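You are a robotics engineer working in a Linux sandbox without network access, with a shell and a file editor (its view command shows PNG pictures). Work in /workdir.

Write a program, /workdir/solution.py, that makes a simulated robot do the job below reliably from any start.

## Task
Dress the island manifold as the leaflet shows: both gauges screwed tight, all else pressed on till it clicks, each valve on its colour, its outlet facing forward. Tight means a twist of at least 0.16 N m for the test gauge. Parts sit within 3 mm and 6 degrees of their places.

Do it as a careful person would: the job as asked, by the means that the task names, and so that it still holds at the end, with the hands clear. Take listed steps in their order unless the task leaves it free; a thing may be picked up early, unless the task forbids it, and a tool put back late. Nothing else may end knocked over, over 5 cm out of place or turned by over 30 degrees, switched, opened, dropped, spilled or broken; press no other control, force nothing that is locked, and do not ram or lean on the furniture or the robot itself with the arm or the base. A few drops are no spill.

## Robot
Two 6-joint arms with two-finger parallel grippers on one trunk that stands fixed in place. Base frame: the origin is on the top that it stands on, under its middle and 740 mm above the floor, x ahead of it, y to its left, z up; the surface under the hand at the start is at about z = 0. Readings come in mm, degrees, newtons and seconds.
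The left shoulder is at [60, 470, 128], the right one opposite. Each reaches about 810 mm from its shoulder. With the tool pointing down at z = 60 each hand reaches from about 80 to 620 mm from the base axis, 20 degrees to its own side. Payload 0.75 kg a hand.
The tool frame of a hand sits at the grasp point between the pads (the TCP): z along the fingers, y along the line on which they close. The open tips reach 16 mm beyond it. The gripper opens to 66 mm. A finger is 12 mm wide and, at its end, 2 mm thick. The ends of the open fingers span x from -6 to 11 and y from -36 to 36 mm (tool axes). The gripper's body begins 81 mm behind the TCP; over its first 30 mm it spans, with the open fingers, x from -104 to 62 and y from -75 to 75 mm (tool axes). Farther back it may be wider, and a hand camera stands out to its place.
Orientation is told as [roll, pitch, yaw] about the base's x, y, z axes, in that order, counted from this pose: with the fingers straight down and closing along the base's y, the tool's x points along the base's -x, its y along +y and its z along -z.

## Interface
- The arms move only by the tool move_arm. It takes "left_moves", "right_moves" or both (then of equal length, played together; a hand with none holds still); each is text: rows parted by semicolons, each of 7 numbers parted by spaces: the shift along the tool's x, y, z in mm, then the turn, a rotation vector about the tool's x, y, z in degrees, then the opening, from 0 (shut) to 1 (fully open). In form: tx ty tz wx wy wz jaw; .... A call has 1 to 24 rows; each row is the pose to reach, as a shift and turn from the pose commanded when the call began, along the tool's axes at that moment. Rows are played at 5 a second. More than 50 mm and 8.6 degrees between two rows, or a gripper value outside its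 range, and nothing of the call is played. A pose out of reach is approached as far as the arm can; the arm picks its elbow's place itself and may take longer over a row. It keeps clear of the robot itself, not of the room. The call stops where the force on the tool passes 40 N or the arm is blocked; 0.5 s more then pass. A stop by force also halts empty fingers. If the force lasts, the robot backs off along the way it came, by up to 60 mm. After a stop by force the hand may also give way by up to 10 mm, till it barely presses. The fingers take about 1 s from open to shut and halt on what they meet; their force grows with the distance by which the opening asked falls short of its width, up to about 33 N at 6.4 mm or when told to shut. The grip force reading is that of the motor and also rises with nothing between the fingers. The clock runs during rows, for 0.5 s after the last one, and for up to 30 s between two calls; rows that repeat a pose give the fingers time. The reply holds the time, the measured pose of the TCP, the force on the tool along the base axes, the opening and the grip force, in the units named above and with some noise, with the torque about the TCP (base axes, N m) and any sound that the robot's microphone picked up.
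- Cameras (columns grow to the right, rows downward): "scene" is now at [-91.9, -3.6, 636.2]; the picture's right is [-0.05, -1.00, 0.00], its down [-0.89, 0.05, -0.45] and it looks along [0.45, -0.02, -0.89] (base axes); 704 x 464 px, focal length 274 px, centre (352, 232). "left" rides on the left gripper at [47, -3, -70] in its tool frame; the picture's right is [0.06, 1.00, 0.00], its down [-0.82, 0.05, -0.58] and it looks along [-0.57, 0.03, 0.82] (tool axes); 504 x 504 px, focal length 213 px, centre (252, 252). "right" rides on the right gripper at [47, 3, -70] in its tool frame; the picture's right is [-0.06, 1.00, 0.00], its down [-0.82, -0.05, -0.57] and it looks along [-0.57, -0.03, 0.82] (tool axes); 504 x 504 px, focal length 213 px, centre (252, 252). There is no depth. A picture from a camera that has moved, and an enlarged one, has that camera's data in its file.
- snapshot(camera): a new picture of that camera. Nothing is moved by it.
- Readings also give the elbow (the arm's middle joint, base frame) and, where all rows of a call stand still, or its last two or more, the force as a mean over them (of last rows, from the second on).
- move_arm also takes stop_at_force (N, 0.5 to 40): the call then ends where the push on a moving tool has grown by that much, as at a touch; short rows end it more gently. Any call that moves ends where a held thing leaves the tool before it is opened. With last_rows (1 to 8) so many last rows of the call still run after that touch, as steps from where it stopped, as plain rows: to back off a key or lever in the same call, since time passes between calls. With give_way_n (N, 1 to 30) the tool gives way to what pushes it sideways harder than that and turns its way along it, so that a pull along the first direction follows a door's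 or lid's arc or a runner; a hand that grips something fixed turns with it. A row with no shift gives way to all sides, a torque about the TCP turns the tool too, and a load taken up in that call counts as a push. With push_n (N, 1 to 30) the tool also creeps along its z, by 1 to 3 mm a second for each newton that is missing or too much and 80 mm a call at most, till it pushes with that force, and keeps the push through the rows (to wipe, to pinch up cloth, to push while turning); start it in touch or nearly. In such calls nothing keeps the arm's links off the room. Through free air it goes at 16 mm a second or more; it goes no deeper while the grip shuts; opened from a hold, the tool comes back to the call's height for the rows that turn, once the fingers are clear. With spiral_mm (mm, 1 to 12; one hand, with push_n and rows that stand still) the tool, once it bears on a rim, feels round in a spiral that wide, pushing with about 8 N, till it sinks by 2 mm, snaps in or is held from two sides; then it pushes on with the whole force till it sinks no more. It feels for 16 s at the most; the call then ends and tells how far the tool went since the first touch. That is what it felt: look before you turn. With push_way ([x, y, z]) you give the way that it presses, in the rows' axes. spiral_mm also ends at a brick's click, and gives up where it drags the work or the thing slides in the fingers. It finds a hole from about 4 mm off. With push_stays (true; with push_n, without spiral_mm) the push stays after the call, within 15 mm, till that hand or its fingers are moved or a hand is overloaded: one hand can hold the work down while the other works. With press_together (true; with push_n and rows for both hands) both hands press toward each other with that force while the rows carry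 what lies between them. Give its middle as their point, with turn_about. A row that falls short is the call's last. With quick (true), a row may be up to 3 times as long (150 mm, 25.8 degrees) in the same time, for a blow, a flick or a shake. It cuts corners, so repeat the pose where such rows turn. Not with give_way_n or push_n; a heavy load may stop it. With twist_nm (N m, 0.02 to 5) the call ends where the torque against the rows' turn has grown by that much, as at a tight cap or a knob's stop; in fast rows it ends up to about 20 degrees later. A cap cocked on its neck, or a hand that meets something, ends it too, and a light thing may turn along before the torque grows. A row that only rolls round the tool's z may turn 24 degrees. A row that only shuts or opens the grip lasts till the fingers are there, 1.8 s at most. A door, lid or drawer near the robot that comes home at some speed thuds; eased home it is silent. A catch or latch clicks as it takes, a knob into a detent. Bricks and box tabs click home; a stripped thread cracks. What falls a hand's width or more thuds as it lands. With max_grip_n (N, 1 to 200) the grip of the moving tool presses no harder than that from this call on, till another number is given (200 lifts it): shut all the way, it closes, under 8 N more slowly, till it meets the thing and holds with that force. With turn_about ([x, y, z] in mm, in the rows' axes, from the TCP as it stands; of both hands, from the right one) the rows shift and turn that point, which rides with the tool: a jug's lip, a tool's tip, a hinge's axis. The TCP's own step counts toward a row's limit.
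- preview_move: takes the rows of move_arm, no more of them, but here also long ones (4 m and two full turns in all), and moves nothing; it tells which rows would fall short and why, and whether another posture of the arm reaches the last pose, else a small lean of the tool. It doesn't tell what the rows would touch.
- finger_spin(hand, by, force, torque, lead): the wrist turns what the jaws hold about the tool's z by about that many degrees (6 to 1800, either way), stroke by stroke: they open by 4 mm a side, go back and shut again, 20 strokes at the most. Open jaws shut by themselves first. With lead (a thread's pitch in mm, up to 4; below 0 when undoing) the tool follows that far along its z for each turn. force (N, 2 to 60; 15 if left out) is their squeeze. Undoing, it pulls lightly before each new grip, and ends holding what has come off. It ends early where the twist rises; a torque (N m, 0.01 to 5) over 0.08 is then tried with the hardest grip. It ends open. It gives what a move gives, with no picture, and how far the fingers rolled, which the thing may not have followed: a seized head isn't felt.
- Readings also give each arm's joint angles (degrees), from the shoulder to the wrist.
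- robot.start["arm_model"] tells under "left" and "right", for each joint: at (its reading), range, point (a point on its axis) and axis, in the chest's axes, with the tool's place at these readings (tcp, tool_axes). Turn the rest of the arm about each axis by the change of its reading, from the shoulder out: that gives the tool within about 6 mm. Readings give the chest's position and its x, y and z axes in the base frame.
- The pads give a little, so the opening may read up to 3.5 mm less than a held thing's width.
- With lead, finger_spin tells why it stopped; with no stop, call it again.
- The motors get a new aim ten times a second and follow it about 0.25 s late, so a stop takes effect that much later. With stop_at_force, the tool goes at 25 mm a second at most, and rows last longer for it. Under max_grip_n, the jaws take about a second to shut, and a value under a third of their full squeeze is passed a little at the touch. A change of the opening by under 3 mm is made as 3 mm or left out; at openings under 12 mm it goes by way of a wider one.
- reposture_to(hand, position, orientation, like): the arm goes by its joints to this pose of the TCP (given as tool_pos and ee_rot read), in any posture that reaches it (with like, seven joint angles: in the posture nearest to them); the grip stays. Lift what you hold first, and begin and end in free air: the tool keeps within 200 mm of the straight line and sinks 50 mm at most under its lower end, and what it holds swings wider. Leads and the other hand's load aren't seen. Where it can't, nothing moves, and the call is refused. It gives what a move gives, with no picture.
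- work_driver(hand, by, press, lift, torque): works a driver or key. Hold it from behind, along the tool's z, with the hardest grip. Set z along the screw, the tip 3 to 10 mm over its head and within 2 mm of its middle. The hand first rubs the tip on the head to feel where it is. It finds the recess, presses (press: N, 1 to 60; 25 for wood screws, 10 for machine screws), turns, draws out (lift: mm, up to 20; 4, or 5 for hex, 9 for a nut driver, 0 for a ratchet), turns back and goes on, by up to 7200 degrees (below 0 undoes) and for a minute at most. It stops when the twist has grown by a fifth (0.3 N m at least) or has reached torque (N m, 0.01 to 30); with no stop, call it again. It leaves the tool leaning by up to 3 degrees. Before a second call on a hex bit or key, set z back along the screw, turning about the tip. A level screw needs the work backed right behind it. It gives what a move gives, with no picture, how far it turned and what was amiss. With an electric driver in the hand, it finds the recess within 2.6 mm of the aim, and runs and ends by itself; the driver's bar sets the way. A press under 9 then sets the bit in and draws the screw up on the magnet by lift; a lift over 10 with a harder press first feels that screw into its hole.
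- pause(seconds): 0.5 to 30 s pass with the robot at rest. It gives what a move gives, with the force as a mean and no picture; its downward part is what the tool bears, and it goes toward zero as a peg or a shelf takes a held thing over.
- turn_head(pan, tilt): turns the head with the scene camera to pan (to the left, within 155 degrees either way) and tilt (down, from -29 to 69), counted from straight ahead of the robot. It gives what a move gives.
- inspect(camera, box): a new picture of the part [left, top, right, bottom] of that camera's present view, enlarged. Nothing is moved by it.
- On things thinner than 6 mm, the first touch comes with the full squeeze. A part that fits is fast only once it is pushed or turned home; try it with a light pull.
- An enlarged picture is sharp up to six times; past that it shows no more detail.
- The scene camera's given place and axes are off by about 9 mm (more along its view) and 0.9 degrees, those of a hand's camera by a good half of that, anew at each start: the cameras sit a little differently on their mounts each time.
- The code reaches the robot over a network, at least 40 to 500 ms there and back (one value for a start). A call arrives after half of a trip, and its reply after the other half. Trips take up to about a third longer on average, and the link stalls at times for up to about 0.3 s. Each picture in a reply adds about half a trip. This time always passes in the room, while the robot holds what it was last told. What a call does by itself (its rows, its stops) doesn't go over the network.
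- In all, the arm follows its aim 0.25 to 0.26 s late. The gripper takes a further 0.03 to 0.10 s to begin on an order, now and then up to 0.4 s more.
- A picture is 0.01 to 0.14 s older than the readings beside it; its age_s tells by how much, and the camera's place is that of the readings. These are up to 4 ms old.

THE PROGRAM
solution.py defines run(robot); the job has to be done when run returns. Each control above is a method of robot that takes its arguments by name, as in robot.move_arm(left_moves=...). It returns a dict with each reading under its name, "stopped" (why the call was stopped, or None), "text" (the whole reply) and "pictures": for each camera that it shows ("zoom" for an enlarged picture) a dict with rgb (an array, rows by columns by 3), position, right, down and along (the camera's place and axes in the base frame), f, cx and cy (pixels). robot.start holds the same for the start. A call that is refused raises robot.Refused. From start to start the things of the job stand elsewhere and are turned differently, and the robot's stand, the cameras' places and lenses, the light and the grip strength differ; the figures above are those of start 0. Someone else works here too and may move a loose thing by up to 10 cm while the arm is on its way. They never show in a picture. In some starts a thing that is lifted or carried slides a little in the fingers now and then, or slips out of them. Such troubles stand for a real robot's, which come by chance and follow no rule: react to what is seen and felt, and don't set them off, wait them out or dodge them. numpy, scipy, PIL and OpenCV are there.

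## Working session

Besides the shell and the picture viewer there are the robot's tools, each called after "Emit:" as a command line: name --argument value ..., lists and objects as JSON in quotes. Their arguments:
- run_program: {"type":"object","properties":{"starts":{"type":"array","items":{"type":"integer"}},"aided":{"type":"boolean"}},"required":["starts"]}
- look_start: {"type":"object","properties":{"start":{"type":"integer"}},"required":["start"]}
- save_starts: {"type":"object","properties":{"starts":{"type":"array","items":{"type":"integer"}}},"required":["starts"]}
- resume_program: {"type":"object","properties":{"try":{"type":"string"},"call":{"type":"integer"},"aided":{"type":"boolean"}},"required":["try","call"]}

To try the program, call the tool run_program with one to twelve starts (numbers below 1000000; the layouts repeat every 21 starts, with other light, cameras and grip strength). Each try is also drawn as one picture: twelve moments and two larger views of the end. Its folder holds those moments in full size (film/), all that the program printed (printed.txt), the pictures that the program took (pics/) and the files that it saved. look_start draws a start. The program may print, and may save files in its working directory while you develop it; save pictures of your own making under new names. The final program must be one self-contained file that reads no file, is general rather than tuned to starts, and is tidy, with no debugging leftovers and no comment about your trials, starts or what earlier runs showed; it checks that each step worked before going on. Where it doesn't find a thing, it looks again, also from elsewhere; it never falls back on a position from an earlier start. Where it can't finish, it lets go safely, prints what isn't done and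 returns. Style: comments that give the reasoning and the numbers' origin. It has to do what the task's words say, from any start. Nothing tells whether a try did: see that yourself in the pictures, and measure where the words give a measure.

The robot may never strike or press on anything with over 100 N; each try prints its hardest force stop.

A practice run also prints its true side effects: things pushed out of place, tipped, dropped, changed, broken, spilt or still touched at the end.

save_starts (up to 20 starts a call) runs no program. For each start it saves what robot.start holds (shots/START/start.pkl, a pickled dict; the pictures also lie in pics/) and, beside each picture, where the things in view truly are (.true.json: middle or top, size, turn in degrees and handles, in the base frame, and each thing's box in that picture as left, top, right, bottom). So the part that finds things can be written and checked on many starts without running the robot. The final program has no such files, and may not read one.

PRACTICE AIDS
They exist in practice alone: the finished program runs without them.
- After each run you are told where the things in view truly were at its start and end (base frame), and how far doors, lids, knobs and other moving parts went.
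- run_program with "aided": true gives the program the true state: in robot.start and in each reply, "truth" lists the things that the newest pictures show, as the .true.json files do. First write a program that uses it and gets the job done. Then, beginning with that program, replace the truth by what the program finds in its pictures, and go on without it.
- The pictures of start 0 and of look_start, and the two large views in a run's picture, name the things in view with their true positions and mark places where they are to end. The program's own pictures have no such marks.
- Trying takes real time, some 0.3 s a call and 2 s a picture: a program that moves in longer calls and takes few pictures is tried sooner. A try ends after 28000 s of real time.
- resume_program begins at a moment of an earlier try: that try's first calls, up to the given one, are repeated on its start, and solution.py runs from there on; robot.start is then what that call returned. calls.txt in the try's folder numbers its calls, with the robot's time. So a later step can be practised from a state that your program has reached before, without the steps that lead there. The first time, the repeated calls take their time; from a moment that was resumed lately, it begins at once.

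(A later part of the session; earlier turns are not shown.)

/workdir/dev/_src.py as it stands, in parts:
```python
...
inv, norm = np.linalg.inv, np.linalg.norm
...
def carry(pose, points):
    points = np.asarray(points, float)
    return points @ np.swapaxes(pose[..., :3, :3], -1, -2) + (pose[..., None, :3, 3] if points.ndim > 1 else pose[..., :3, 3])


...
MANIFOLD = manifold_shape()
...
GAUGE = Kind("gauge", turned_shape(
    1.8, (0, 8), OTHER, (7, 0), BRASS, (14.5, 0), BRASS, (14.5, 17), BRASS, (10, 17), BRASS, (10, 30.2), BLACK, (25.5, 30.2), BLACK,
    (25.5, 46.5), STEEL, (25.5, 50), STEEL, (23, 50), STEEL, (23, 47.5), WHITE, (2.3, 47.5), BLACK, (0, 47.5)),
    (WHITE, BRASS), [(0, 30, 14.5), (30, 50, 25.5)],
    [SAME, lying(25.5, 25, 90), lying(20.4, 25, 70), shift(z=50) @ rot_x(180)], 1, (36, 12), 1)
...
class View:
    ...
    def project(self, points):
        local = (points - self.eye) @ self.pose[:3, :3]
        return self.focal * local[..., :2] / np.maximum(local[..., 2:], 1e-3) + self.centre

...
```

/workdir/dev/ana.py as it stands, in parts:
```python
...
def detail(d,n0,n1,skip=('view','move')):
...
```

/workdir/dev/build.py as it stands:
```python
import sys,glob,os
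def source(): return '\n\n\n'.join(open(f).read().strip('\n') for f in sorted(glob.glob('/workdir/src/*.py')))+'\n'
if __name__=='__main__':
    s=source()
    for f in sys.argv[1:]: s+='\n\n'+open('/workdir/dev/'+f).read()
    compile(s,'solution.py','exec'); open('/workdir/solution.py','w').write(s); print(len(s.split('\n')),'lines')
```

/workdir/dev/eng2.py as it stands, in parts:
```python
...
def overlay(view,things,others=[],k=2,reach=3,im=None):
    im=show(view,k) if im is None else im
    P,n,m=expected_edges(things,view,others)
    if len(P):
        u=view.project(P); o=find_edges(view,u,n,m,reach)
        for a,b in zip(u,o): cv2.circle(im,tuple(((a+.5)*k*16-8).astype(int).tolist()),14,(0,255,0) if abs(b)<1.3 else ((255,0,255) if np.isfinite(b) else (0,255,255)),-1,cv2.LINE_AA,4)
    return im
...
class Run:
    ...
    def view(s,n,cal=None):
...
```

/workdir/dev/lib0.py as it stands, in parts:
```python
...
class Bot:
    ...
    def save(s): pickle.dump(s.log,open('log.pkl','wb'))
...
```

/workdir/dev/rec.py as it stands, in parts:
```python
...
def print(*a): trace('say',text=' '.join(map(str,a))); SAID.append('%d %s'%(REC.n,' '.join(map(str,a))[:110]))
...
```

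```bash
cd /workdir/dev; export OMP_NUM_THREADS=1 OPENBLAS_NUM_THREADS=1; python3 - <<'E'
import ana
ana.detail('026_start5',143,157,skip=('view','move','other'))
ana.detail('026_start5',228,240,skip=('view','move','other','settle'))
from eng2 import *
R=Run('026_start5')
ims=[]
for n in (153,):
    s=[t for t in R.T if t['tag']=='sight' and t['n']==n][0]; h=[t for t in R.T if t['tag']=='held' and t['n']==n][0]
    hand=R.view(n-1); head=R.view(n); head.pose=s['pose']@inv(s['far_pose'])@head.pose
    th=[(MANIFOLD,s['pose']),(GAUGE.shape,h['tool']@h['grip'])]
    ims.append(overlay(hand,th,k=2)[200:1000,100:900]); im=overlay(head,th,k=2); print(im.shape); c=((head.project(carry(th[1][1],(0,0,10)))+.5)*2).astype(int); ims.append(cv2.resize(im[max(c[1]-250,0):c[1]+250,max(c[0]-250,0):c[0]+250],(800,800)))
Image.fromarray(np.hstack(ims)).save('/workdir/pics/a.png')
E
```

```text
144 settle count=0 miss=[0.3, -0.3, 0.2] tolerance=0.45 trim=[-0.0, 0.1, -0.1, 0.0, 0.3, -0.2] turn=[0.1, -0.1, -0.2]
146 sight near=[0.8, 343.0] far=[0.8, 773.0] pose=[317.0, 7.2, 0.1] far_pose=[316.6, 6.9, 0.3] doubt=[0.1, 0.1, 0.2, 0.1, 0.1, 0.0]
146 held kind=gauge share=0.58 count=187 grip=[-1.1, -0.6, 47.3] before=[-1.1, -0.8, 47.4] doubt=[0.1, 0.2, 0.1, 0.4, 0.2, 3.9] tool=[275.9, 97.5, 131.1]
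146 hover miss=[-0.5, 0.1, 0.2, -0.1, -0.2, 0.2]
147 settle count=0 miss=[-1.1, 1.1, -2.8] tolerance=0.45 trim=[-0.0, 0.1, -0.1, 0.0, 0.3, -0.2] turn=[-0.5, -0.2, -0.4]
148 settle count=1 miss=[-0.8, 0.8, -1.6] tolerance=0.45 trim=[0.0, 0.0, -0.2, 0.0, 0.3, 0.1] turn=[-0.3, 0.0, 0.0]
149 settle count=2 miss=[1.0, -0.7, 1.6] tolerance=0.45 trim=[0.0, -0.0, -0.4, 0.1, 0.3, 0.0] turn=[0.0, 0.1, 0.2]
150 settle count=3 miss=[0.1, 0.3, -1.0] tolerance=0.45 trim=[-0.1, -0.1, -0.1, 0.2, 0.1, -0.2] turn=[-0.1, -0.1, 0.1]
153 sight near=[0.79, 325.0] far=[0.81, 772.0] pose=[317.0, 7.4, 0.2] far_pose=[316.6, 6.9, 0.3] doubt=[0.1, 0.1, 0.2, 0.1, 0.1, 0.0]
153 held kind=gauge share=0.56 count=176 grip=[-1.3, -0.3, 47.5] before=[-1.1, -0.6, 47.3] doubt=[0.1, 0.2, 0.1, 0.4, 0.3, 3.9] tool=[277.5, 98.9, 120.4]
153 entered miss=[-0.2, -2.2, -5.7, -0.3, -0.3, 0.1] force=[0.3, -0.6, 3.0] push=0
156 sight near=[0.82, 358.0] far=[0.8, 779.0] pose=[316.9, 7.3, 0.0] far_pose=[316.6, 6.9, 0.3] doubt=[0.1, 0.1, 0.2, 0.1, 0.1, 0.0]
156 held kind=gauge share=0.55 count=173 grip=[-0.8, -0.3, 47.0] before=[-1.3, -0.3, 47.5] doubt=[0.1, 0.1, 0.2, 0.4, 0.3, 2.8] tool=[278.1, 98.5, 130.7]
156 hover miss=[-0.5, -2.0, 0.1, -0.2, -0.4, -0.1]
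157 settle count=0 miss=[1.2, 0.7, -2.6] tolerance=0.45 trim=[-0.1, -0.1, -0.1, 0.2, 0.1, -0.2] turn=[-0.2, -0.2, 0.2]
228 sight near=[0.81, 361.0] far=[0.8, 773.0] pose=[317.1, 7.5, 0.4] far_pose=[316.6, 6.9, 0.3] doubt=[0.1, 0.1, 0.2, 0.1, 0.1, 0.0]
228 held kind=gauge share=0.57 count=185 grip=[-1.2, -0.5, 47.2] before=[-1.2, -0.3, 47.1] doubt=[0.1, 0.3, 0.2, 0.3, 0.2, 3.4] tool=[277.2, 97.0, 132.2]
228 hover miss=[-2.3, -0.4, 1.1, -0.1, 0.6, 0.2]
233 sight near=[0.8, 342.0] far=[0.8, 771.0] pose=[317.1, 7.2, 0.1] far_pose=[316.6, 6.9, 0.4] doubt=[0.1, 0.1, 0.2, 0.1, 0.1, 0.0]
233 held kind=gauge share=0.56 count=184 grip=[-1.2, -0.6, 47.3] before=[-1.2, -0.5, 47.2] doubt=[0.1, 0.2, 0.1, 0.3, 0.3, 3.9] tool=[276.0, 98.2, 130.1]
233 hover miss=[0.1, 0.0, -0.8, 0.1, -0.2, 0.0]
236 sight near=[0.8, 327.0] far=[0.81, 770.0] pose=[317.0, 7.3, 0.3] far_pose=[316.6, 6.9, 0.4] doubt=[0.1, 0.1, 0.2, 0.1, 0.1, 0.0]
236 held kind=gauge share=0.56 count=181 grip=[-1.5, -0.6, 47.4] before=[-1.2, -0.6, 47.3] doubt=[0.1, 0.2, 0.1, 0.3, 0.3, 3.9] tool=[277.4, 98.9, 122.0]
236 entered miss=[-0.3, -1.9, -4.2, -0.2, 0.1, 0.2] force=[0.7, -1.5, 3.6] push=0
239 stroke turned=251.88 force=[0.7, -3.5, 5.0] tool=[274.3, 98.3, 115.2] twisted=False gap=49.1
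(928, 1408, 3)
```

View /workdir/pics/a.png

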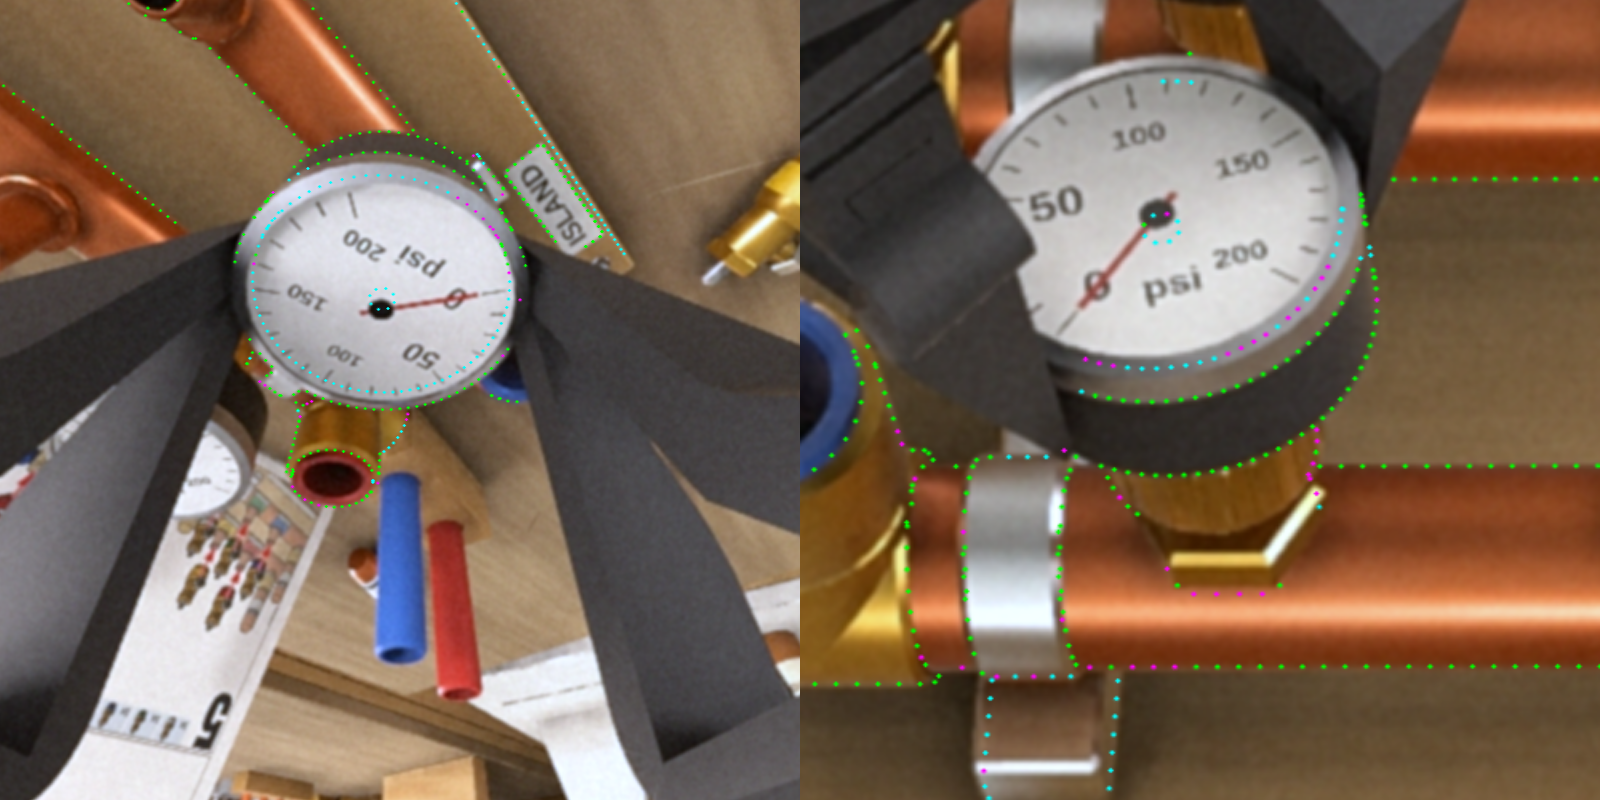

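```bash
cd /workdir; wc -l src/*.py
```

```text
    92 src/a_geom.py
   136 src/b_shape.py
    42 src/b_solid.py
    29 src/c_colours.py
   150 src/c_things.py
   227 src/d_see.py
   126 src/e_body.py
   179 src/f_arm.py
   186 src/g_world.py
   132 src/h_measure.py
   203 src/i_find.py
   256 src/j_plan.py
   164 src/k_handle.py
   231 src/l_fit.py
   159 src/m_job.py
  2312 total
```

```bash
cd /workdir/src; cat a_geom.py b_shape.py b_solid.py c_colours.py c_things.py
```

```text
import collections
import contextlib
import functools
import itertools

import cv2
import numpy as np
from scipy.optimize import least_squares
from scipy.spatial.transform import Rotation


class Trouble(Exception):
    """A step did not work out; the job makes the arms safe, looks again and tries anew."""


# --------------------------------------------------------------------------------------------------
# Poses: 4 x 4 matrices, or stacks of them. Lengths are in mm, angles in degrees, forces in N.
# --------------------------------------------------------------------------------------------------

X, Y, Z = np.eye(3)
SAME = np.eye(4)
inv, norm = np.linalg.inv, np.linalg.norm


def shift(x=0.0, y=0.0, z=0.0):
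    pose = np.zeros(np.broadcast(x, y, z).shape + (4, 4)) + SAME
    pose[..., 0, 3], pose[..., 1, 3], pose[..., 2, 3] = x, y, z
    return pose


def axis_turn(axis, angle):
    i, j = (axis + 1) % 3, (axis + 2) % 3
    pose = np.zeros(np.shape(angle) + (4, 4)) + SAME
    pose[..., i, i] = pose[..., j, j] = np.cos(np.radians(angle))
    pose[..., j, i] = np.sin(np.radians(angle))
    pose[..., i, j] = -pose[..., j, i]
    return pose


def rot_x(angle):
    return axis_turn(0, angle)


def rot_y(angle):
    return axis_turn(1, angle)


def rot_z(angle):
    return axis_turn(2, angle)


def from_step(step):
    """The pose of a step: a shift and a rotation vector, as in a row of move_arm."""
    step = np.asarray(step, float)
    pose = shift(*step.T[:3])
    pose[..., :3, :3] = Rotation.from_rotvec(step[..., 3:], degrees=True).as_matrix()
    return pose


def to_step(pose):
    return np.concatenate([pose[..., :3, 3], Rotation.from_matrix(pose[..., :3, :3]).as_rotvec(degrees=True)], -1)


def carry(pose, points):
    points = np.asarray(points, float)
    return points @ np.swapaxes(pose[..., :3, :3], -1, -2) + (pose[..., None, :3, 3] if points.ndim > 1 else pose[..., :3, 3])


def unit(vector):
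    return vector / np.maximum(norm(vector, axis=-1, keepdims=True), 1e-9)


def angle_between(a, b):
    return np.degrees(np.arccos(np.clip(np.sum(unit(a) * unit(b), -1), -1, 1)))


def bearing(x, y):
    return np.degrees(np.arctan2(y, x))


def wrap(angle):
    return (angle + 180) % 360 - 180


def grid(*ranges):
    return np.array(list(itertools.product(*ranges)), float)


def span(half, step):
    return np.arange(-round(half / step), round(half / step) + 1) * step


# --------------------------------------------------------------------------------------------------
# Shapes: solids of cones and prisms, each with a material, that rays can be cast on.
# --------------------------------------------------------------------------------------------------

WOOD, BOARD, BRASS, COPPER, STEEL, WHITE, BLACK, RED, BLUE, GREEN, YELLOW, OTHER = range(12)


def rectangle(x, y):
    return [(x[0], y[0]), (x[1], y[0]), (x[1], y[1]), (x[0], y[1])]


class Shape:
    def __init__(self, spacing):
        self.spacing = spacing                  # between the sample points on an edge, mm
        self.cone_rows, self.prism_rows, self.edge_rows = [], [], []

    def turned(self, frame, *profile):
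        """A turned surface about the frame's z: (radius, height), material, (radius, height), ..."""
        for (r0, h0), material, (r1, h1) in zip(profile[0::2], profile[1::2], profile[2::2]):
            h1 = h1 if abs(h1 - h0) > 0.01 else h0 + 0.01           # a flat ring is a very flat cone
            self.cone_rows.append([*frame[:3, 3], *frame[:3, 2], r0, h0, r1, h1, material])
        for radius, height in profile[0::2]:
            a = np.linspace(0, 2 * np.pi, int(6.3 * radius / self.spacing), endpoint=False)
            out = np.c_[np.cos(a), np.sin(a), 0 * a]
            self.edge_rows.append(np.c_[carry(frame, radius * out + height * Z), np.cross(Z, out) @ frame[:3, :3].T])
        return self

    def prism(self, frame, corners, low, high, material, top_corners=None):
        """A convex prism along the frame's z, tapered if top_corners differ; corners go round anticlockwise."""
        foot = carry(frame, [(*corner, low) for corner in corners])
        top = carry(frame, [(*corner, high) for corner in top_corners or corners])
        sides, rise = np.roll(foot, -1, 0) - foot, top - foot
        normals = np.r_[unit(np.cross(sides, rise)), [-frame[:3, 2], frame[:3, 2]]]
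        planes = np.c_[normals, np.sum(normals * np.r_[foot, [foot[0], top[0]]], 1)]
        middle = (foot + top).mean(0) / 2
        self.prism_rows.append((np.resize(planes, (8, 4)), [*middle, norm(np.r_[foot, top] - middle, axis=1).max(), material]))
        for start, way in [*zip(foot, sides), *zip(top, np.roll(top, -1, 0) - top), *zip(foot, rise)]:
            count = int(norm(way) / self.spacing)
            share = (np.arange(count)[:, None] + 0.5) / max(count, 1)
            self.edge_rows.append(np.c_[start + share * way, np.tile(unit(way), (count, 1))])
        return self

    def box(self, frame, x, y, z, material):
        return self.prism(frame, rectangle(x, y), *z, material)

    def hexagon(self, frame, across, low, high, material):
        """A flat faces the frame's x."""
        a = np.radians(np.arange(30, 390, 60))
        return self.prism(frame, across / 3 ** 0.5 * np.c_[np.cos(a), np.sin(a)], low, high, material)

    def done(self):
        self.cones = np.array(self.cone_rows, float).reshape(-1, 11)
        self.planes = np.array([row[0] for row in self.prism_rows]).reshape(-1, 8, 4)
        self.edges = np.concatenate(self.edge_rows)
        r0, h0, r1, h1, material = self.cones[:, 6:].T
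        balls = np.c_[self.cones[:, :3] + self.cones[:, 3:6] * (h0 + h1)[:, None] / 2,
                      np.hypot(np.maximum(r0, r1), (h1 - h0) / 2), material]
        self.balls = np.r_[balls, np.array([row[1] for row in self.prism_rows]).reshape(-1, 5)]
        low, high = self.edges[:, :3].min(0), self.edges[:, :3].max(0)
        self.middle, self.radius = (low + high) / 2, norm(high - low) / 2 + 2
        return self

    def cast(self, eye, rays):
        """Distance and material of the first hit of each unit ray; inf and WOOD for a miss."""
        depth, material = np.full(len(rays), np.inf), np.full(len(rays), WOOD)
        to_ball = self.balls[:, :3] - eye
        touch = np.sum(to_ball ** 2, 1) - self.balls[:, 3] ** 2
        ray, solid = np.nonzero(rays @ to_ball.T > np.where(touch > 0, np.sqrt(np.abs(touch)), -np.inf))
        on_cone = solid < len(self.cones)
        reach = np.empty(len(ray))
        with np.errstate(invalid="ignore", divide="ignore"):
            reach[on_cone] = cone_hits(self.cones[solid[on_cone]], eye, rays[ray[on_cone]])
            reach[~on_cone] = prism_hits(self.planes[solid[~on_cone] - len(self.cones)], eye, rays[ray[~on_cone]])
        order = np.flatnonzero(np.isfinite(reach))
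        order = order[np.argsort(-reach[order])]                    # the nearest hit is written last
        depth[ray[order]], material[ray[order]] = reach[order], self.balls[solid[order], 4]
        return depth, material

    def contour(self, eye):
        """Points and directions of all lines where an edge may show: corners, rims and cones' sides."""
        cones = self.cones[np.abs(self.cones[:, 9] - self.cones[:, 7]) > self.spacing / 2]
        origin, axis = cones[:, :3], cones[:, 3:6]
        r0, h0, r1, h1 = cones[:, 6:10].T[:, :, None]
        height = np.sum((eye - origin) * axis, 1, keepdims=True)
        radial = eye - origin - height * axis
        # A line of sight grazes the cone at this angle round its axis, counted from the eye's side.
        cos = (r0 + (r1 - r0) * (height - h0) / (h1 - h0)) / np.maximum(norm(radial, axis=1, keepdims=True), 1e-6)
        cos = np.clip(cos, -1, 1)
        count = np.ceil(np.abs(h1 - h0)[:, 0] / self.spacing).astype(int)
        index = np.repeat(np.arange(len(cones)), count)
        share = ((np.arange(len(index)) - (np.cumsum(count) - count)[index] + 0.5) / count[index])[:, None]
        rows = [self.edges]
        for side in (-1, 1):
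            out = cos * unit(radial) + side * np.sqrt(1 - cos ** 2) * np.cross(axis, unit(radial))
            start, way = origin + h0 * axis + r0 * out, (h1 - h0) * axis + (r1 - r0) * out
            rows.append(np.c_[start[index] + share * way[index], unit(way)[index]])
        rows = np.concatenate(rows)
        return rows[:, :3], rows[:, 3:]


def cone_hits(cones, eye, rays):
    offset, axis = eye - cones[:, :3], cones[:, 3:6]
    r0, h0, r1, h1 = cones[:, 6:10].T
    slope = (r1 - r0) / (h1 - h0)
    height, climb = np.sum(offset * axis, 1), np.sum(rays * axis, 1)
    radius = r0 + slope * (height - h0)
    a = 1 - climb ** 2 * (1 + slope ** 2)
    b = np.sum(offset * rays, 1) - height * climb - radius * slope * climb
    c = np.sum(offset ** 2, 1) - height ** 2 - radius ** 2
    roots = (-b + np.array([[-1], [1]]) * np.sqrt(b * b - a * c)) / a
    share = (height + roots * climb - h0) / (h1 - h0)
    return np.where((roots > 0) & (share >= 0) & (share <= 1), roots, np.inf).min(0)


def prism_hits(planes, eye, rays):
    closing = np.einsum("npk,nk->np", planes[..., :3], rays)
    reach = (planes[..., 3] - planes[..., :3] @ eye) / closing
    enter = np.where(closing < 0, reach, -np.inf).max(1)
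    leave = np.where(closing >= 0, reach, np.inf).min(1)
    return np.where((enter <= leave) & (enter > 0), enter, np.inf)


def cast_all(things, eye, rays):
    """The first hit on any of the (shape, pose) pairs: distance, material and the pair's index."""
    depth, material, owner = np.full(len(rays), np.inf), np.full(len(rays), WOOD), np.full(len(rays), -1)
    for index, (shape, pose) in enumerate(things):
        to_middle = carry(pose, shape.middle) - eye
        touch = to_middle @ to_middle - shape.radius ** 2
        near = np.flatnonzero(rays @ to_middle > (np.sqrt(touch) if touch > 0 else -np.inf))
        if len(near):
            reach, found = shape.cast(carry(inv(pose), eye), rays[near] @ pose[:3, :3])
            first = reach < depth[near]
            depth[near[first]], material[near[first]], owner[near[first]] = reach[first], found[first], index
    return depth, material, owner


# --------------------------------------------------------------------------------------------------
# Room: obstacles are plain solids, and what moves among them is a set of balls.
# --------------------------------------------------------------------------------------------------


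class Solid:
    """An obstacle: a box from z = low to high whose upright edges are rounded; with no width, a cylinder."""

    def __init__(self, pose, low, high, radius=0.0, half_x=0.0, half_y=0.0):
        self.pose, self.radius = pose @ shift(z=(low + high) / 2), radius
        self.half = np.array([half_x, half_y, (high - low) / 2])
        self.bounds = np.abs(self.pose[:3, :3]) @ (self.half + (radius, radius, 0))

    def moved(self, pose):
        return Solid(pose @ self.pose, -self.half[2], self.half[2], self.radius, *self.half[:2])

    def balls(self):
        """Small balls that line a cylinder's skin."""
        around, along = grid(range(0, 360, 45), np.linspace(-1, 1, int(self.half[2] / 10) + 2)).T
        skin = self.pose @ rot_z(around) @ shift(self.radius - 1, 0, along * (self.half[2] - 1))
        return np.c_[skin[:, :3, 3], np.full(len(skin), 1.5)]

    def distance(self, points):
        x, y, z = np.moveaxis(np.abs((points - self.pose[:3, 3]) @ self.pose[:3, :3]) - self.half, -1, 0)
        side = np.hypot(np.maximum(x, 0), np.maximum(y, 0)) + np.minimum(np.maximum(x, y), 0) - self.radius
        return np.hypot(np.maximum(side, 0), np.maximum(z, 0)) + np.minimum(np.maximum(side, z), 0)


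def box_solid(pose, x, y, z):
    return Solid(pose @ shift(np.mean(x), np.mean(y)), *z, 0, np.ptp(x) / 2, np.ptp(y) / 2)


def clearance(balls, solids, enough=30.0):
    """For each set of balls (sets by balls by 4), its least distance from the solids, up to enough."""
    least = np.full(len(balls), enough)
    low, high = (balls[..., :3] - balls[..., 3:]).min(1) - enough, (balls[..., :3] + balls[..., 3:]).max(1) + enough
    for solid in solids:
        middle = solid.pose[:3, 3]
        near = np.all((low < middle + solid.bounds) & (high > middle - solid.bounds), 1)
        if near.any():
            least[near] = np.minimum(least[near], (solid.distance(balls[near, :, :3]) - balls[near, :, 3]).min(1))
    return least
# How each material looks, measured over pictures of all three cameras in varied light, as a few normal
# distributions each: weight; mean and spread of the three colour features; their correlations.
COLOURS = [
    (WOOD, 0.89, (0.401, 0.263, 0.00), (0.008, 0.007, 0.22), (-0.59, -0.43, 0.34)),
    (WOOD, 0.09, (0.380, 0.285, 0.32), (0.013, 0.014, 0.23), (-0.87, -0.55, 0.53)),
    (WOOD, 0.02, (0.406, 0.258, -0.58), (0.012, 0.013, 0.28), (-0.83, -0.34, 0.37)),
    (BOARD, 0.90, (0.422, 0.239, -0.12), (0.010, 0.010, 0.30), (-0.76, -0.46, 0.41)),
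    (BOARD, 0.10, (0.403, 0.260, -0.38), (0.045, 0.049, 0.57), (-0.99, -0.76, 0.77)),
    (BRASS, 0.47, (0.483, 0.152, -0.10), (0.016, 0.016, 0.27), (-0.87, -0.66, 0.59)),
    (BRASS, 0.40, (0.521, 0.126, -0.49), (0.034, 0.035, 0.28), (-0.95, -0.49, 0.47)),
    (BRASS, 0.13, (0.404, 0.236, 0.43), (0.043, 0.051, 0.31), (-0.96, -0.65, 0.56)),
    (COPPER, 0.94, (0.553, 0.160, -0.39), (0.039, 0.031, 0.34), (-0.97, -0.68, 0.67)),
    (COPPER, 0.06, (0.462, 0.228, -0.03), (0.070, 0.058, 0.58), (-0.97, -0.83, 0.77)),
    (STEEL, 0.80, (0.338, 0.331, 0.26), (0.016, 0.018, 0.34), (-0.91, -0.49, 0.47)),
    (STEEL, 0.20, (0.389, 0.277, -0.23), (0.026, 0.030, 0.35), (-0.94, -0.69, 0.71)),
    (WHITE, 0.83, (0.333, 0.336, 0.56), (0.009, 0.009, 0.25), (-0.69, -0.42, 0.41)),
    (WHITE, 0.17, (0.347, 0.320, 0.11), (0.022, 0.024, 0.51), (-0.94, -0.57, 0.57)),
    (BLACK, 0.65, (0.393, 0.274, -1.03), (0.026, 0.029, 0.35), (-0.96, -0.43, 0.41)),
    (BLACK, 0.25, (0.516, 0.205, -2.05), (0.077, 0.049, 0.46), (-0.93, -0.01, -0.18)),
    (BLACK, 0.10, (0.220, 0.480, -1.80), (0.040, 0.050, 0.35), (-0.93, 0.00, 0.00)),
    (RED, 0.80, (0.586, 0.197, -0.16), (0.048, 0.029, 0.25), (-0.98, -0.59, 0.59)),
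    (RED, 0.20, (0.607, 0.172, -0.68), (0.047, 0.026, 0.40), (-0.93, -0.50, 0.54)),
    (BLUE, 0.73, (0.199, 0.509, -0.06), (0.019, 0.022, 0.24), (-0.94, 0.20, -0.25)),
    (BLUE, 0.27, (0.244, 0.460, -0.42), (0.033, 0.039, 0.47), (-0.97, 0.25, -0.29)),
    (GREEN, 0.59, (0.252, 0.298, -0.36), (0.015, 0.010, 0.27), (-0.09, -0.03, 0.37)),
    (GREEN, 0.41, (0.290, 0.278, -0.52), (0.031, 0.021, 0.49), (-0.30, 0.31, 0.52)),
    (YELLOW, 0.89, (0.497, 0.117, 0.02), (0.026, 0.032, 0.38), (-0.91, -0.67, 0.46)),
    (YELLOW, 0.11, (0.431, 0.184, 0.45), (0.036, 0.042, 0.18), (-0.95, -0.27, 0.28)),
]
# --------------------------------------------------------------------------------------------------
# The things of the job. All sizes are measured from close pictures.
# A part's frame: the origin is in its mouth, z runs along its axis, x along a valve's outlet.
# The manifold's frame: the origin is under the board's middle, x points away from the outlets' side.
# --------------------------------------------------------------------------------------------------

FRONT, BACK, TUBE_Z, BOARD_TOP = -42, 42, 45.7, 18
ELBOW_Y, NIPPLE_Y, STUB_Y = 150, 90, (25, -35, -95, -155)
ELBOW_TOP, NIPPLE_TOP, STUB_TOP = 89.6, 78.8, 87.4


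def manifold_shape():
    shape = Shape(3).box(SAME, (-89, 89), (-200, 200), (0, BOARD_TOP), BOARD)
    for label in ((124.8, 174.9), (-115.1, 15)):
        shape.box(SAME, (-86.7, -69.5), label, (BOARD_TOP, BOARD_TOP + 0.2), WHITE)
    for x, ring, sleeves in ((FRONT, BLUE, (None, BLUE, GREEN, WHITE)), (BACK, RED, (None, RED, YELLOW, None))):
        tube = shift(x, 0, TUBE_Z) @ rot_x(-90)
        shape.turned(tube, (0, -182.4), COPPER, (15.2, -182.4), COPPER, (15.2, -173.3), COPPER, (13.9, -173.3), COPPER,
                     (13.9, 134), BRASS, (16.2, 134), BRASS, (16.2, 175.3), BRASS, (0, 175.3))
        for y in (119.5, -125.2):                                   # clamps on their rails
            shape.box(shift(x, y), (-24, 24), (-8, 8), (BOARD_TOP, BOARD_TOP + 10), OTHER)
            shape.turned(tube, (13.9, y - 6.5), STEEL, (15.2, y - 6.5), STEEL, (15.2, y + 6.5), STEEL, (13.9, y + 6.5))
        shape.turned(shift(x, ELBOW_Y), (16, TUBE_Z), BRASS, (16, 61.7), BRASS, (17.1, 62.7), BRASS, (17.1, 86.7), BRASS,
                     (15, 86.7), ring, (15, ELBOW_TOP), ring, (11.3, ELBOW_TOP), ring, (0, 77.6))
        shape.hexagon(shift(x, NIPPLE_Y), 21.7, 55.7, 65.5, BRASS)
        shape.turned(shift(x, NIPPLE_Y), (7.8, 65.5), BRASS, (7.8, 77.3), BRASS, (4, NIPPLE_TOP), OTHER, (0, NIPPLE_TOP))
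        for y, colour in zip(STUB_Y, sleeves):
            shape.turned(shift(x, y), (10.5, TUBE_Z), colour or COPPER, (10.5, 63.8), COPPER, (11.5, 63.8), COPPER, (11.5, 65.3),
                         COPPER, (7.6, 65.3), COPPER, (7.6, 86.6), COPPER, (6.8, STUB_TOP), COPPER, (6.05, STUB_TOP), BLACK,
                         (0, STUB_TOP))
            if colour:
                shape.turned(tube, (14.7, y - 16.4), colour, (14.7, y + 16.4))
                shape.box(shift(x, y, TUBE_Z), (-15, -14.8), (-17, 17), (-5.5, 5.5), WHITE)
    return shape.done()


MANIFOLD = manifold_shape()
MANIFOLD_SOLIDS = [box_solid(SAME, (-89, 89), (-200, 200), (0, BOARD_TOP))] + [
    solid for x in (FRONT, BACK) for solid in (
        Solid(shift(x, 0, TUBE_Z) @ rot_x(-90), -183, 176, 16.2), Solid(shift(x, ELBOW_Y), TUBE_Z, ELBOW_TOP, 17.1),
        Solid(shift(x, NIPPLE_Y), TUBE_Z, NIPPLE_TOP, 11), *(Solid(shift(x, y), TUBE_Z, STUB_TOP, 9) for y in STUB_Y))]

# The leaflet leans on a stand; its frame is under the middle of the sheet's foot.
LEAFLET_SHEET = shift(z=3) @ rot_y(30)
LEAFLET = Shape(6).box(LEAFLET_SHEET, (0, 2), (-210, 210), (0, 302), WHITE).done()
LEAFLET_SOLIDS = [box_solid(LEAFLET_SHEET, (-3, 110), (-213, 213), (-3, 305))]

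# The pipes stand in a wooden block; its frame is midway between them, y along their line.
PIPE_PITCH, PIPE_FOOT, BLOCK_TOP = 56, 6, 35
BLOCK = Shape(6).box(SAME, (-20, 20), (-50, 50), (0, BLOCK_TOP), BOARD).done()
BLOCK_SOLID = box_solid(SAME, (-21, 21), (-51, 51), (0, BLOCK_TOP + 1))


def push_fitting(collar, radius):
    """The profile that valves, arresters and the cap begin with: a socket and its release collar."""
    return (0, 12), collar, (8.2, 1), collar, (radius, 0), collar, (radius, 4.4), BRASS, (13.5, 4.4)


OUTLET = shift(z=35.8) @ rot_y(90)


def valve_shape(colour):
    return (Shape(1.2).turned(SAME, *push_fitting(colour, 12.6), BRASS, (13.5, 7.1), colour, (13.9, 7.1), colour, (13.9, 19.1),
                              BRASS, (13.5, 19.1), BRASS, (13.5, 20.2), BRASS, (11.2, 26), BRASS, (10, 26), BRASS, (10, 45.6))
            .hexagon(SAME, 20, 45.6, 51.8, BRASS).turned(SAME, (3.8, 51.8), STEEL, (3.8, 62.5), STEEL, (2.8, 63.7), STEEL, (0, 63.7))
            .turned(OUTLET, (6.2, 7), BRASS, (6.2, 18.1)).hexagon(OUTLET, 15.5, 18.1, 26.8, STEEL).done())


def turned_shape(spacing, *profile):
    return Shape(spacing).turned(SAME, *profile).done()


def lying(height, middle, tilt, roll=0):
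    """The pose of a part that lies on its side along x, with the point middle of its axis at that height."""
    return shift(z=height) @ rot_y(tilt) @ rot_z(roll) @ shift(z=-middle)


class Kind:
    """A kind of part.

    marks: the materials by which it is spotted. body: (from, to, radius) of cylinders that enclose it.
    rests: the ways it can rest on the bench, the usual ones (so many as usual) first.
    holds: heights on its axis where the pads may take it, best first; the first so many as fits serve to fit it."""

    def __init__(self, name, shape, marks, body, rests, usual, holds, fits, outlet=()):
        self.name, self.shape, self.marks, self.body = name, shape, marks, body
        self.rests, self.usual, self.holds, self.fits, self.outlet = rests, usual, holds, fits, outlet
        self.length, self.radius = body[-1][1], max(radius for _, _, radius in body)
        self.middle = shift(z=self.length / 2)
        self.solids = [Solid(SAME, *piece) for piece in body] + [Solid(OUTLET, *piece) for piece in outlet]
        self.balls = np.concatenate([solid.balls() for solid in self.solids])

    def radius_between(self, low, high):
        return max([radius for start, end, radius in self.body if start < high and end > low], default=0)


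def valve(name, colour):
    # On its side it leans on its outlet, to the left or to the right.
    rests = [lying(12.4, 33, 93, 83), lying(12.4, 33, 93, -83), SAME, lying(12.4, 33, 93, 180)]
    return Kind(f"{name} valve", valve_shape(colour), (colour, BRASS) if colour == YELLOW else (colour,),
                [(0, 21, 13.9), (21, 52, 11), (52, 63.7, 3.8)], rests, 3, (13, 17, 45), 3, [(0, 18, 6.2), (18, 26.8, 8.9)])


def handwheel(name, colour):
    shape = turned_shape(1.2, (0, 6), OTHER, (3.5, 0), colour, (8, 0), colour, (8, 7.5), colour, (16.9, 7.5), colour, (16.9, 16.2),
                         colour, (14.8, 18.7), colour, (5.45, 18.7), STEEL, (5.45, 19), STEEL, (0, 19))
    return Kind(f"{name} handwheel", shape, (colour,), [(0, 7.5, 8), (7.5, 19, 16.9)],
                [SAME, shift(z=19) @ rot_x(180), lying(12, 10, 40), lying(16.9, 12, 90)], 1, (12, 6.5), 1)


def pipe(name, colour):
    shape = turned_shape(2, (0, 0), BLACK, (8, 0), colour, (11.1, 0), colour, (11.1, 109.2), colour, (10.3, 110), colour,
                         (8, 110), BLACK, (0, 110))
    return Kind(f"{name} pipe", shape, (colour,), [(0, 110, 11.1)], [shift(z=PIPE_FOOT), lying(11.1, 55, 90)], 1, (75, 45), 1)


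GAUGE = Kind("gauge", turned_shape(
    1.8, (0, 8), OTHER, (7, 0), BRASS, (14.5, 0), BRASS, (14.5, 17), BRASS, (10, 17), BRASS, (10, 30.2), BLACK, (25.5, 30.2), BLACK,
    (25.5, 46.5), STEEL, (25.5, 50), STEEL, (23, 50), STEEL, (23, 47.5), WHITE, (2.3, 47.5), BLACK, (0, 47.5)),
    (WHITE, BRASS), [(0, 30, 14.5), (30, 50, 25.5)],
    [SAME, lying(25.5, 25, 90), lying(20.4, 25, 70), shift(z=50) @ rot_x(180)], 1, (36, 12), 1)
ARRESTER = Kind("arrester", turned_shape(
    1.5, *push_fitting(WHITE, 13), BRASS, (13.5, 20.5), BRASS, (11.4, 27.5), BRASS, (12.2, 27.5), BRASS, (12.2, 32.3), BRASS,
    (11.4, 32.3), COPPER, (11.4, 48.3), WHITE, (11.4, 66.8), BLUE, (11.4, 71.5), WHITE, (11.4, 74.9), COPPER, (11.4, 86.1), COPPER,
    (8.6, 92), COPPER, (0, 93)),
    (WHITE, COPPER), [(0, 21, 13.5), (21, 93, 11.4)], [lying(12.5, 46.5, 92), SAME], 2, (63, 38, 12), 2)
CAP = Kind("cap", turned_shape(1.2, *push_fitting(STEEL, 12.8), BRASS, (13.5, 21.6), BRASS, (11.2, 28), BRASS, (10.3, 31.6), BRASS,
                               (0, 31.6)),
           (BRASS,), [(0, 22, 13.5), (22, 31.6, 11.2)], [SAME, lying(13.5, 16, 90), shift(z=31.6) @ rot_x(180)], 1, (14, 19), 2)
BLUE_PIPE, RED_PIPE = pipe("blue", BLUE), pipe("red", RED)
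BLUE_WHEEL, RED_WHEEL = handwheel("blue", BLUE), handwheel("red", RED)


class Seat:
    """A place on the manifold. pose: the part's when it is home; depth: how far it travels from the rim to there."""

    def __init__(self, kind, x, y, home, rim, on=None):
        self.kind, self.pose, self.depth, self.on = kind, shift(x, y, home) @ rot_z(180), rim - home, on
        self.name = f"{'front' if x == FRONT else 'back'} {kind.name}" + (f" on the {on.kind.name}" if on else "")


VALVE_SEATS = [Seat(valve(name, colour), x, STUB_Y[stub], 66, STUB_TOP) for name, colour, x, stub in (
    ("red", RED, BACK, 1), ("yellow", YELLOW, BACK, 2), ("blue", BLUE, FRONT, 1), ("green", GREEN, FRONT, 2), ("white", WHITE, FRONT, 3))]
# The leaflet's steps in their order. Within a step the back row goes first, so that no hand has to reach over a new part.
SEATS = [Seat(GAUGE, BACK, NIPPLE_Y, 66, NIPPLE_TOP), Seat(GAUGE, FRONT, NIPPLE_Y, 66, NIPPLE_TOP),
         Seat(RED_PIPE, BACK, ELBOW_Y, 66, ELBOW_TOP), Seat(BLUE_PIPE, FRONT, ELBOW_Y, 66, ELBOW_TOP),
         Seat(CAP, BACK, STUB_Y[3], 66, STUB_TOP), Seat(ARRESTER, BACK, STUB_Y[0], 66, STUB_TOP),
         Seat(ARRESTER, FRONT, STUB_Y[0], 66, STUB_TOP), *VALVE_SEATS,
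         *(Seat(RED_WHEEL if seat.pose[0, 3] == BACK else BLUE_WHEEL, *seat.pose[:2, 3], 118.5, 129.7, seat) for seat in VALVE_SEATS)]
KINDS = list(dict.fromkeys(seat.kind for seat in SEATS))
```

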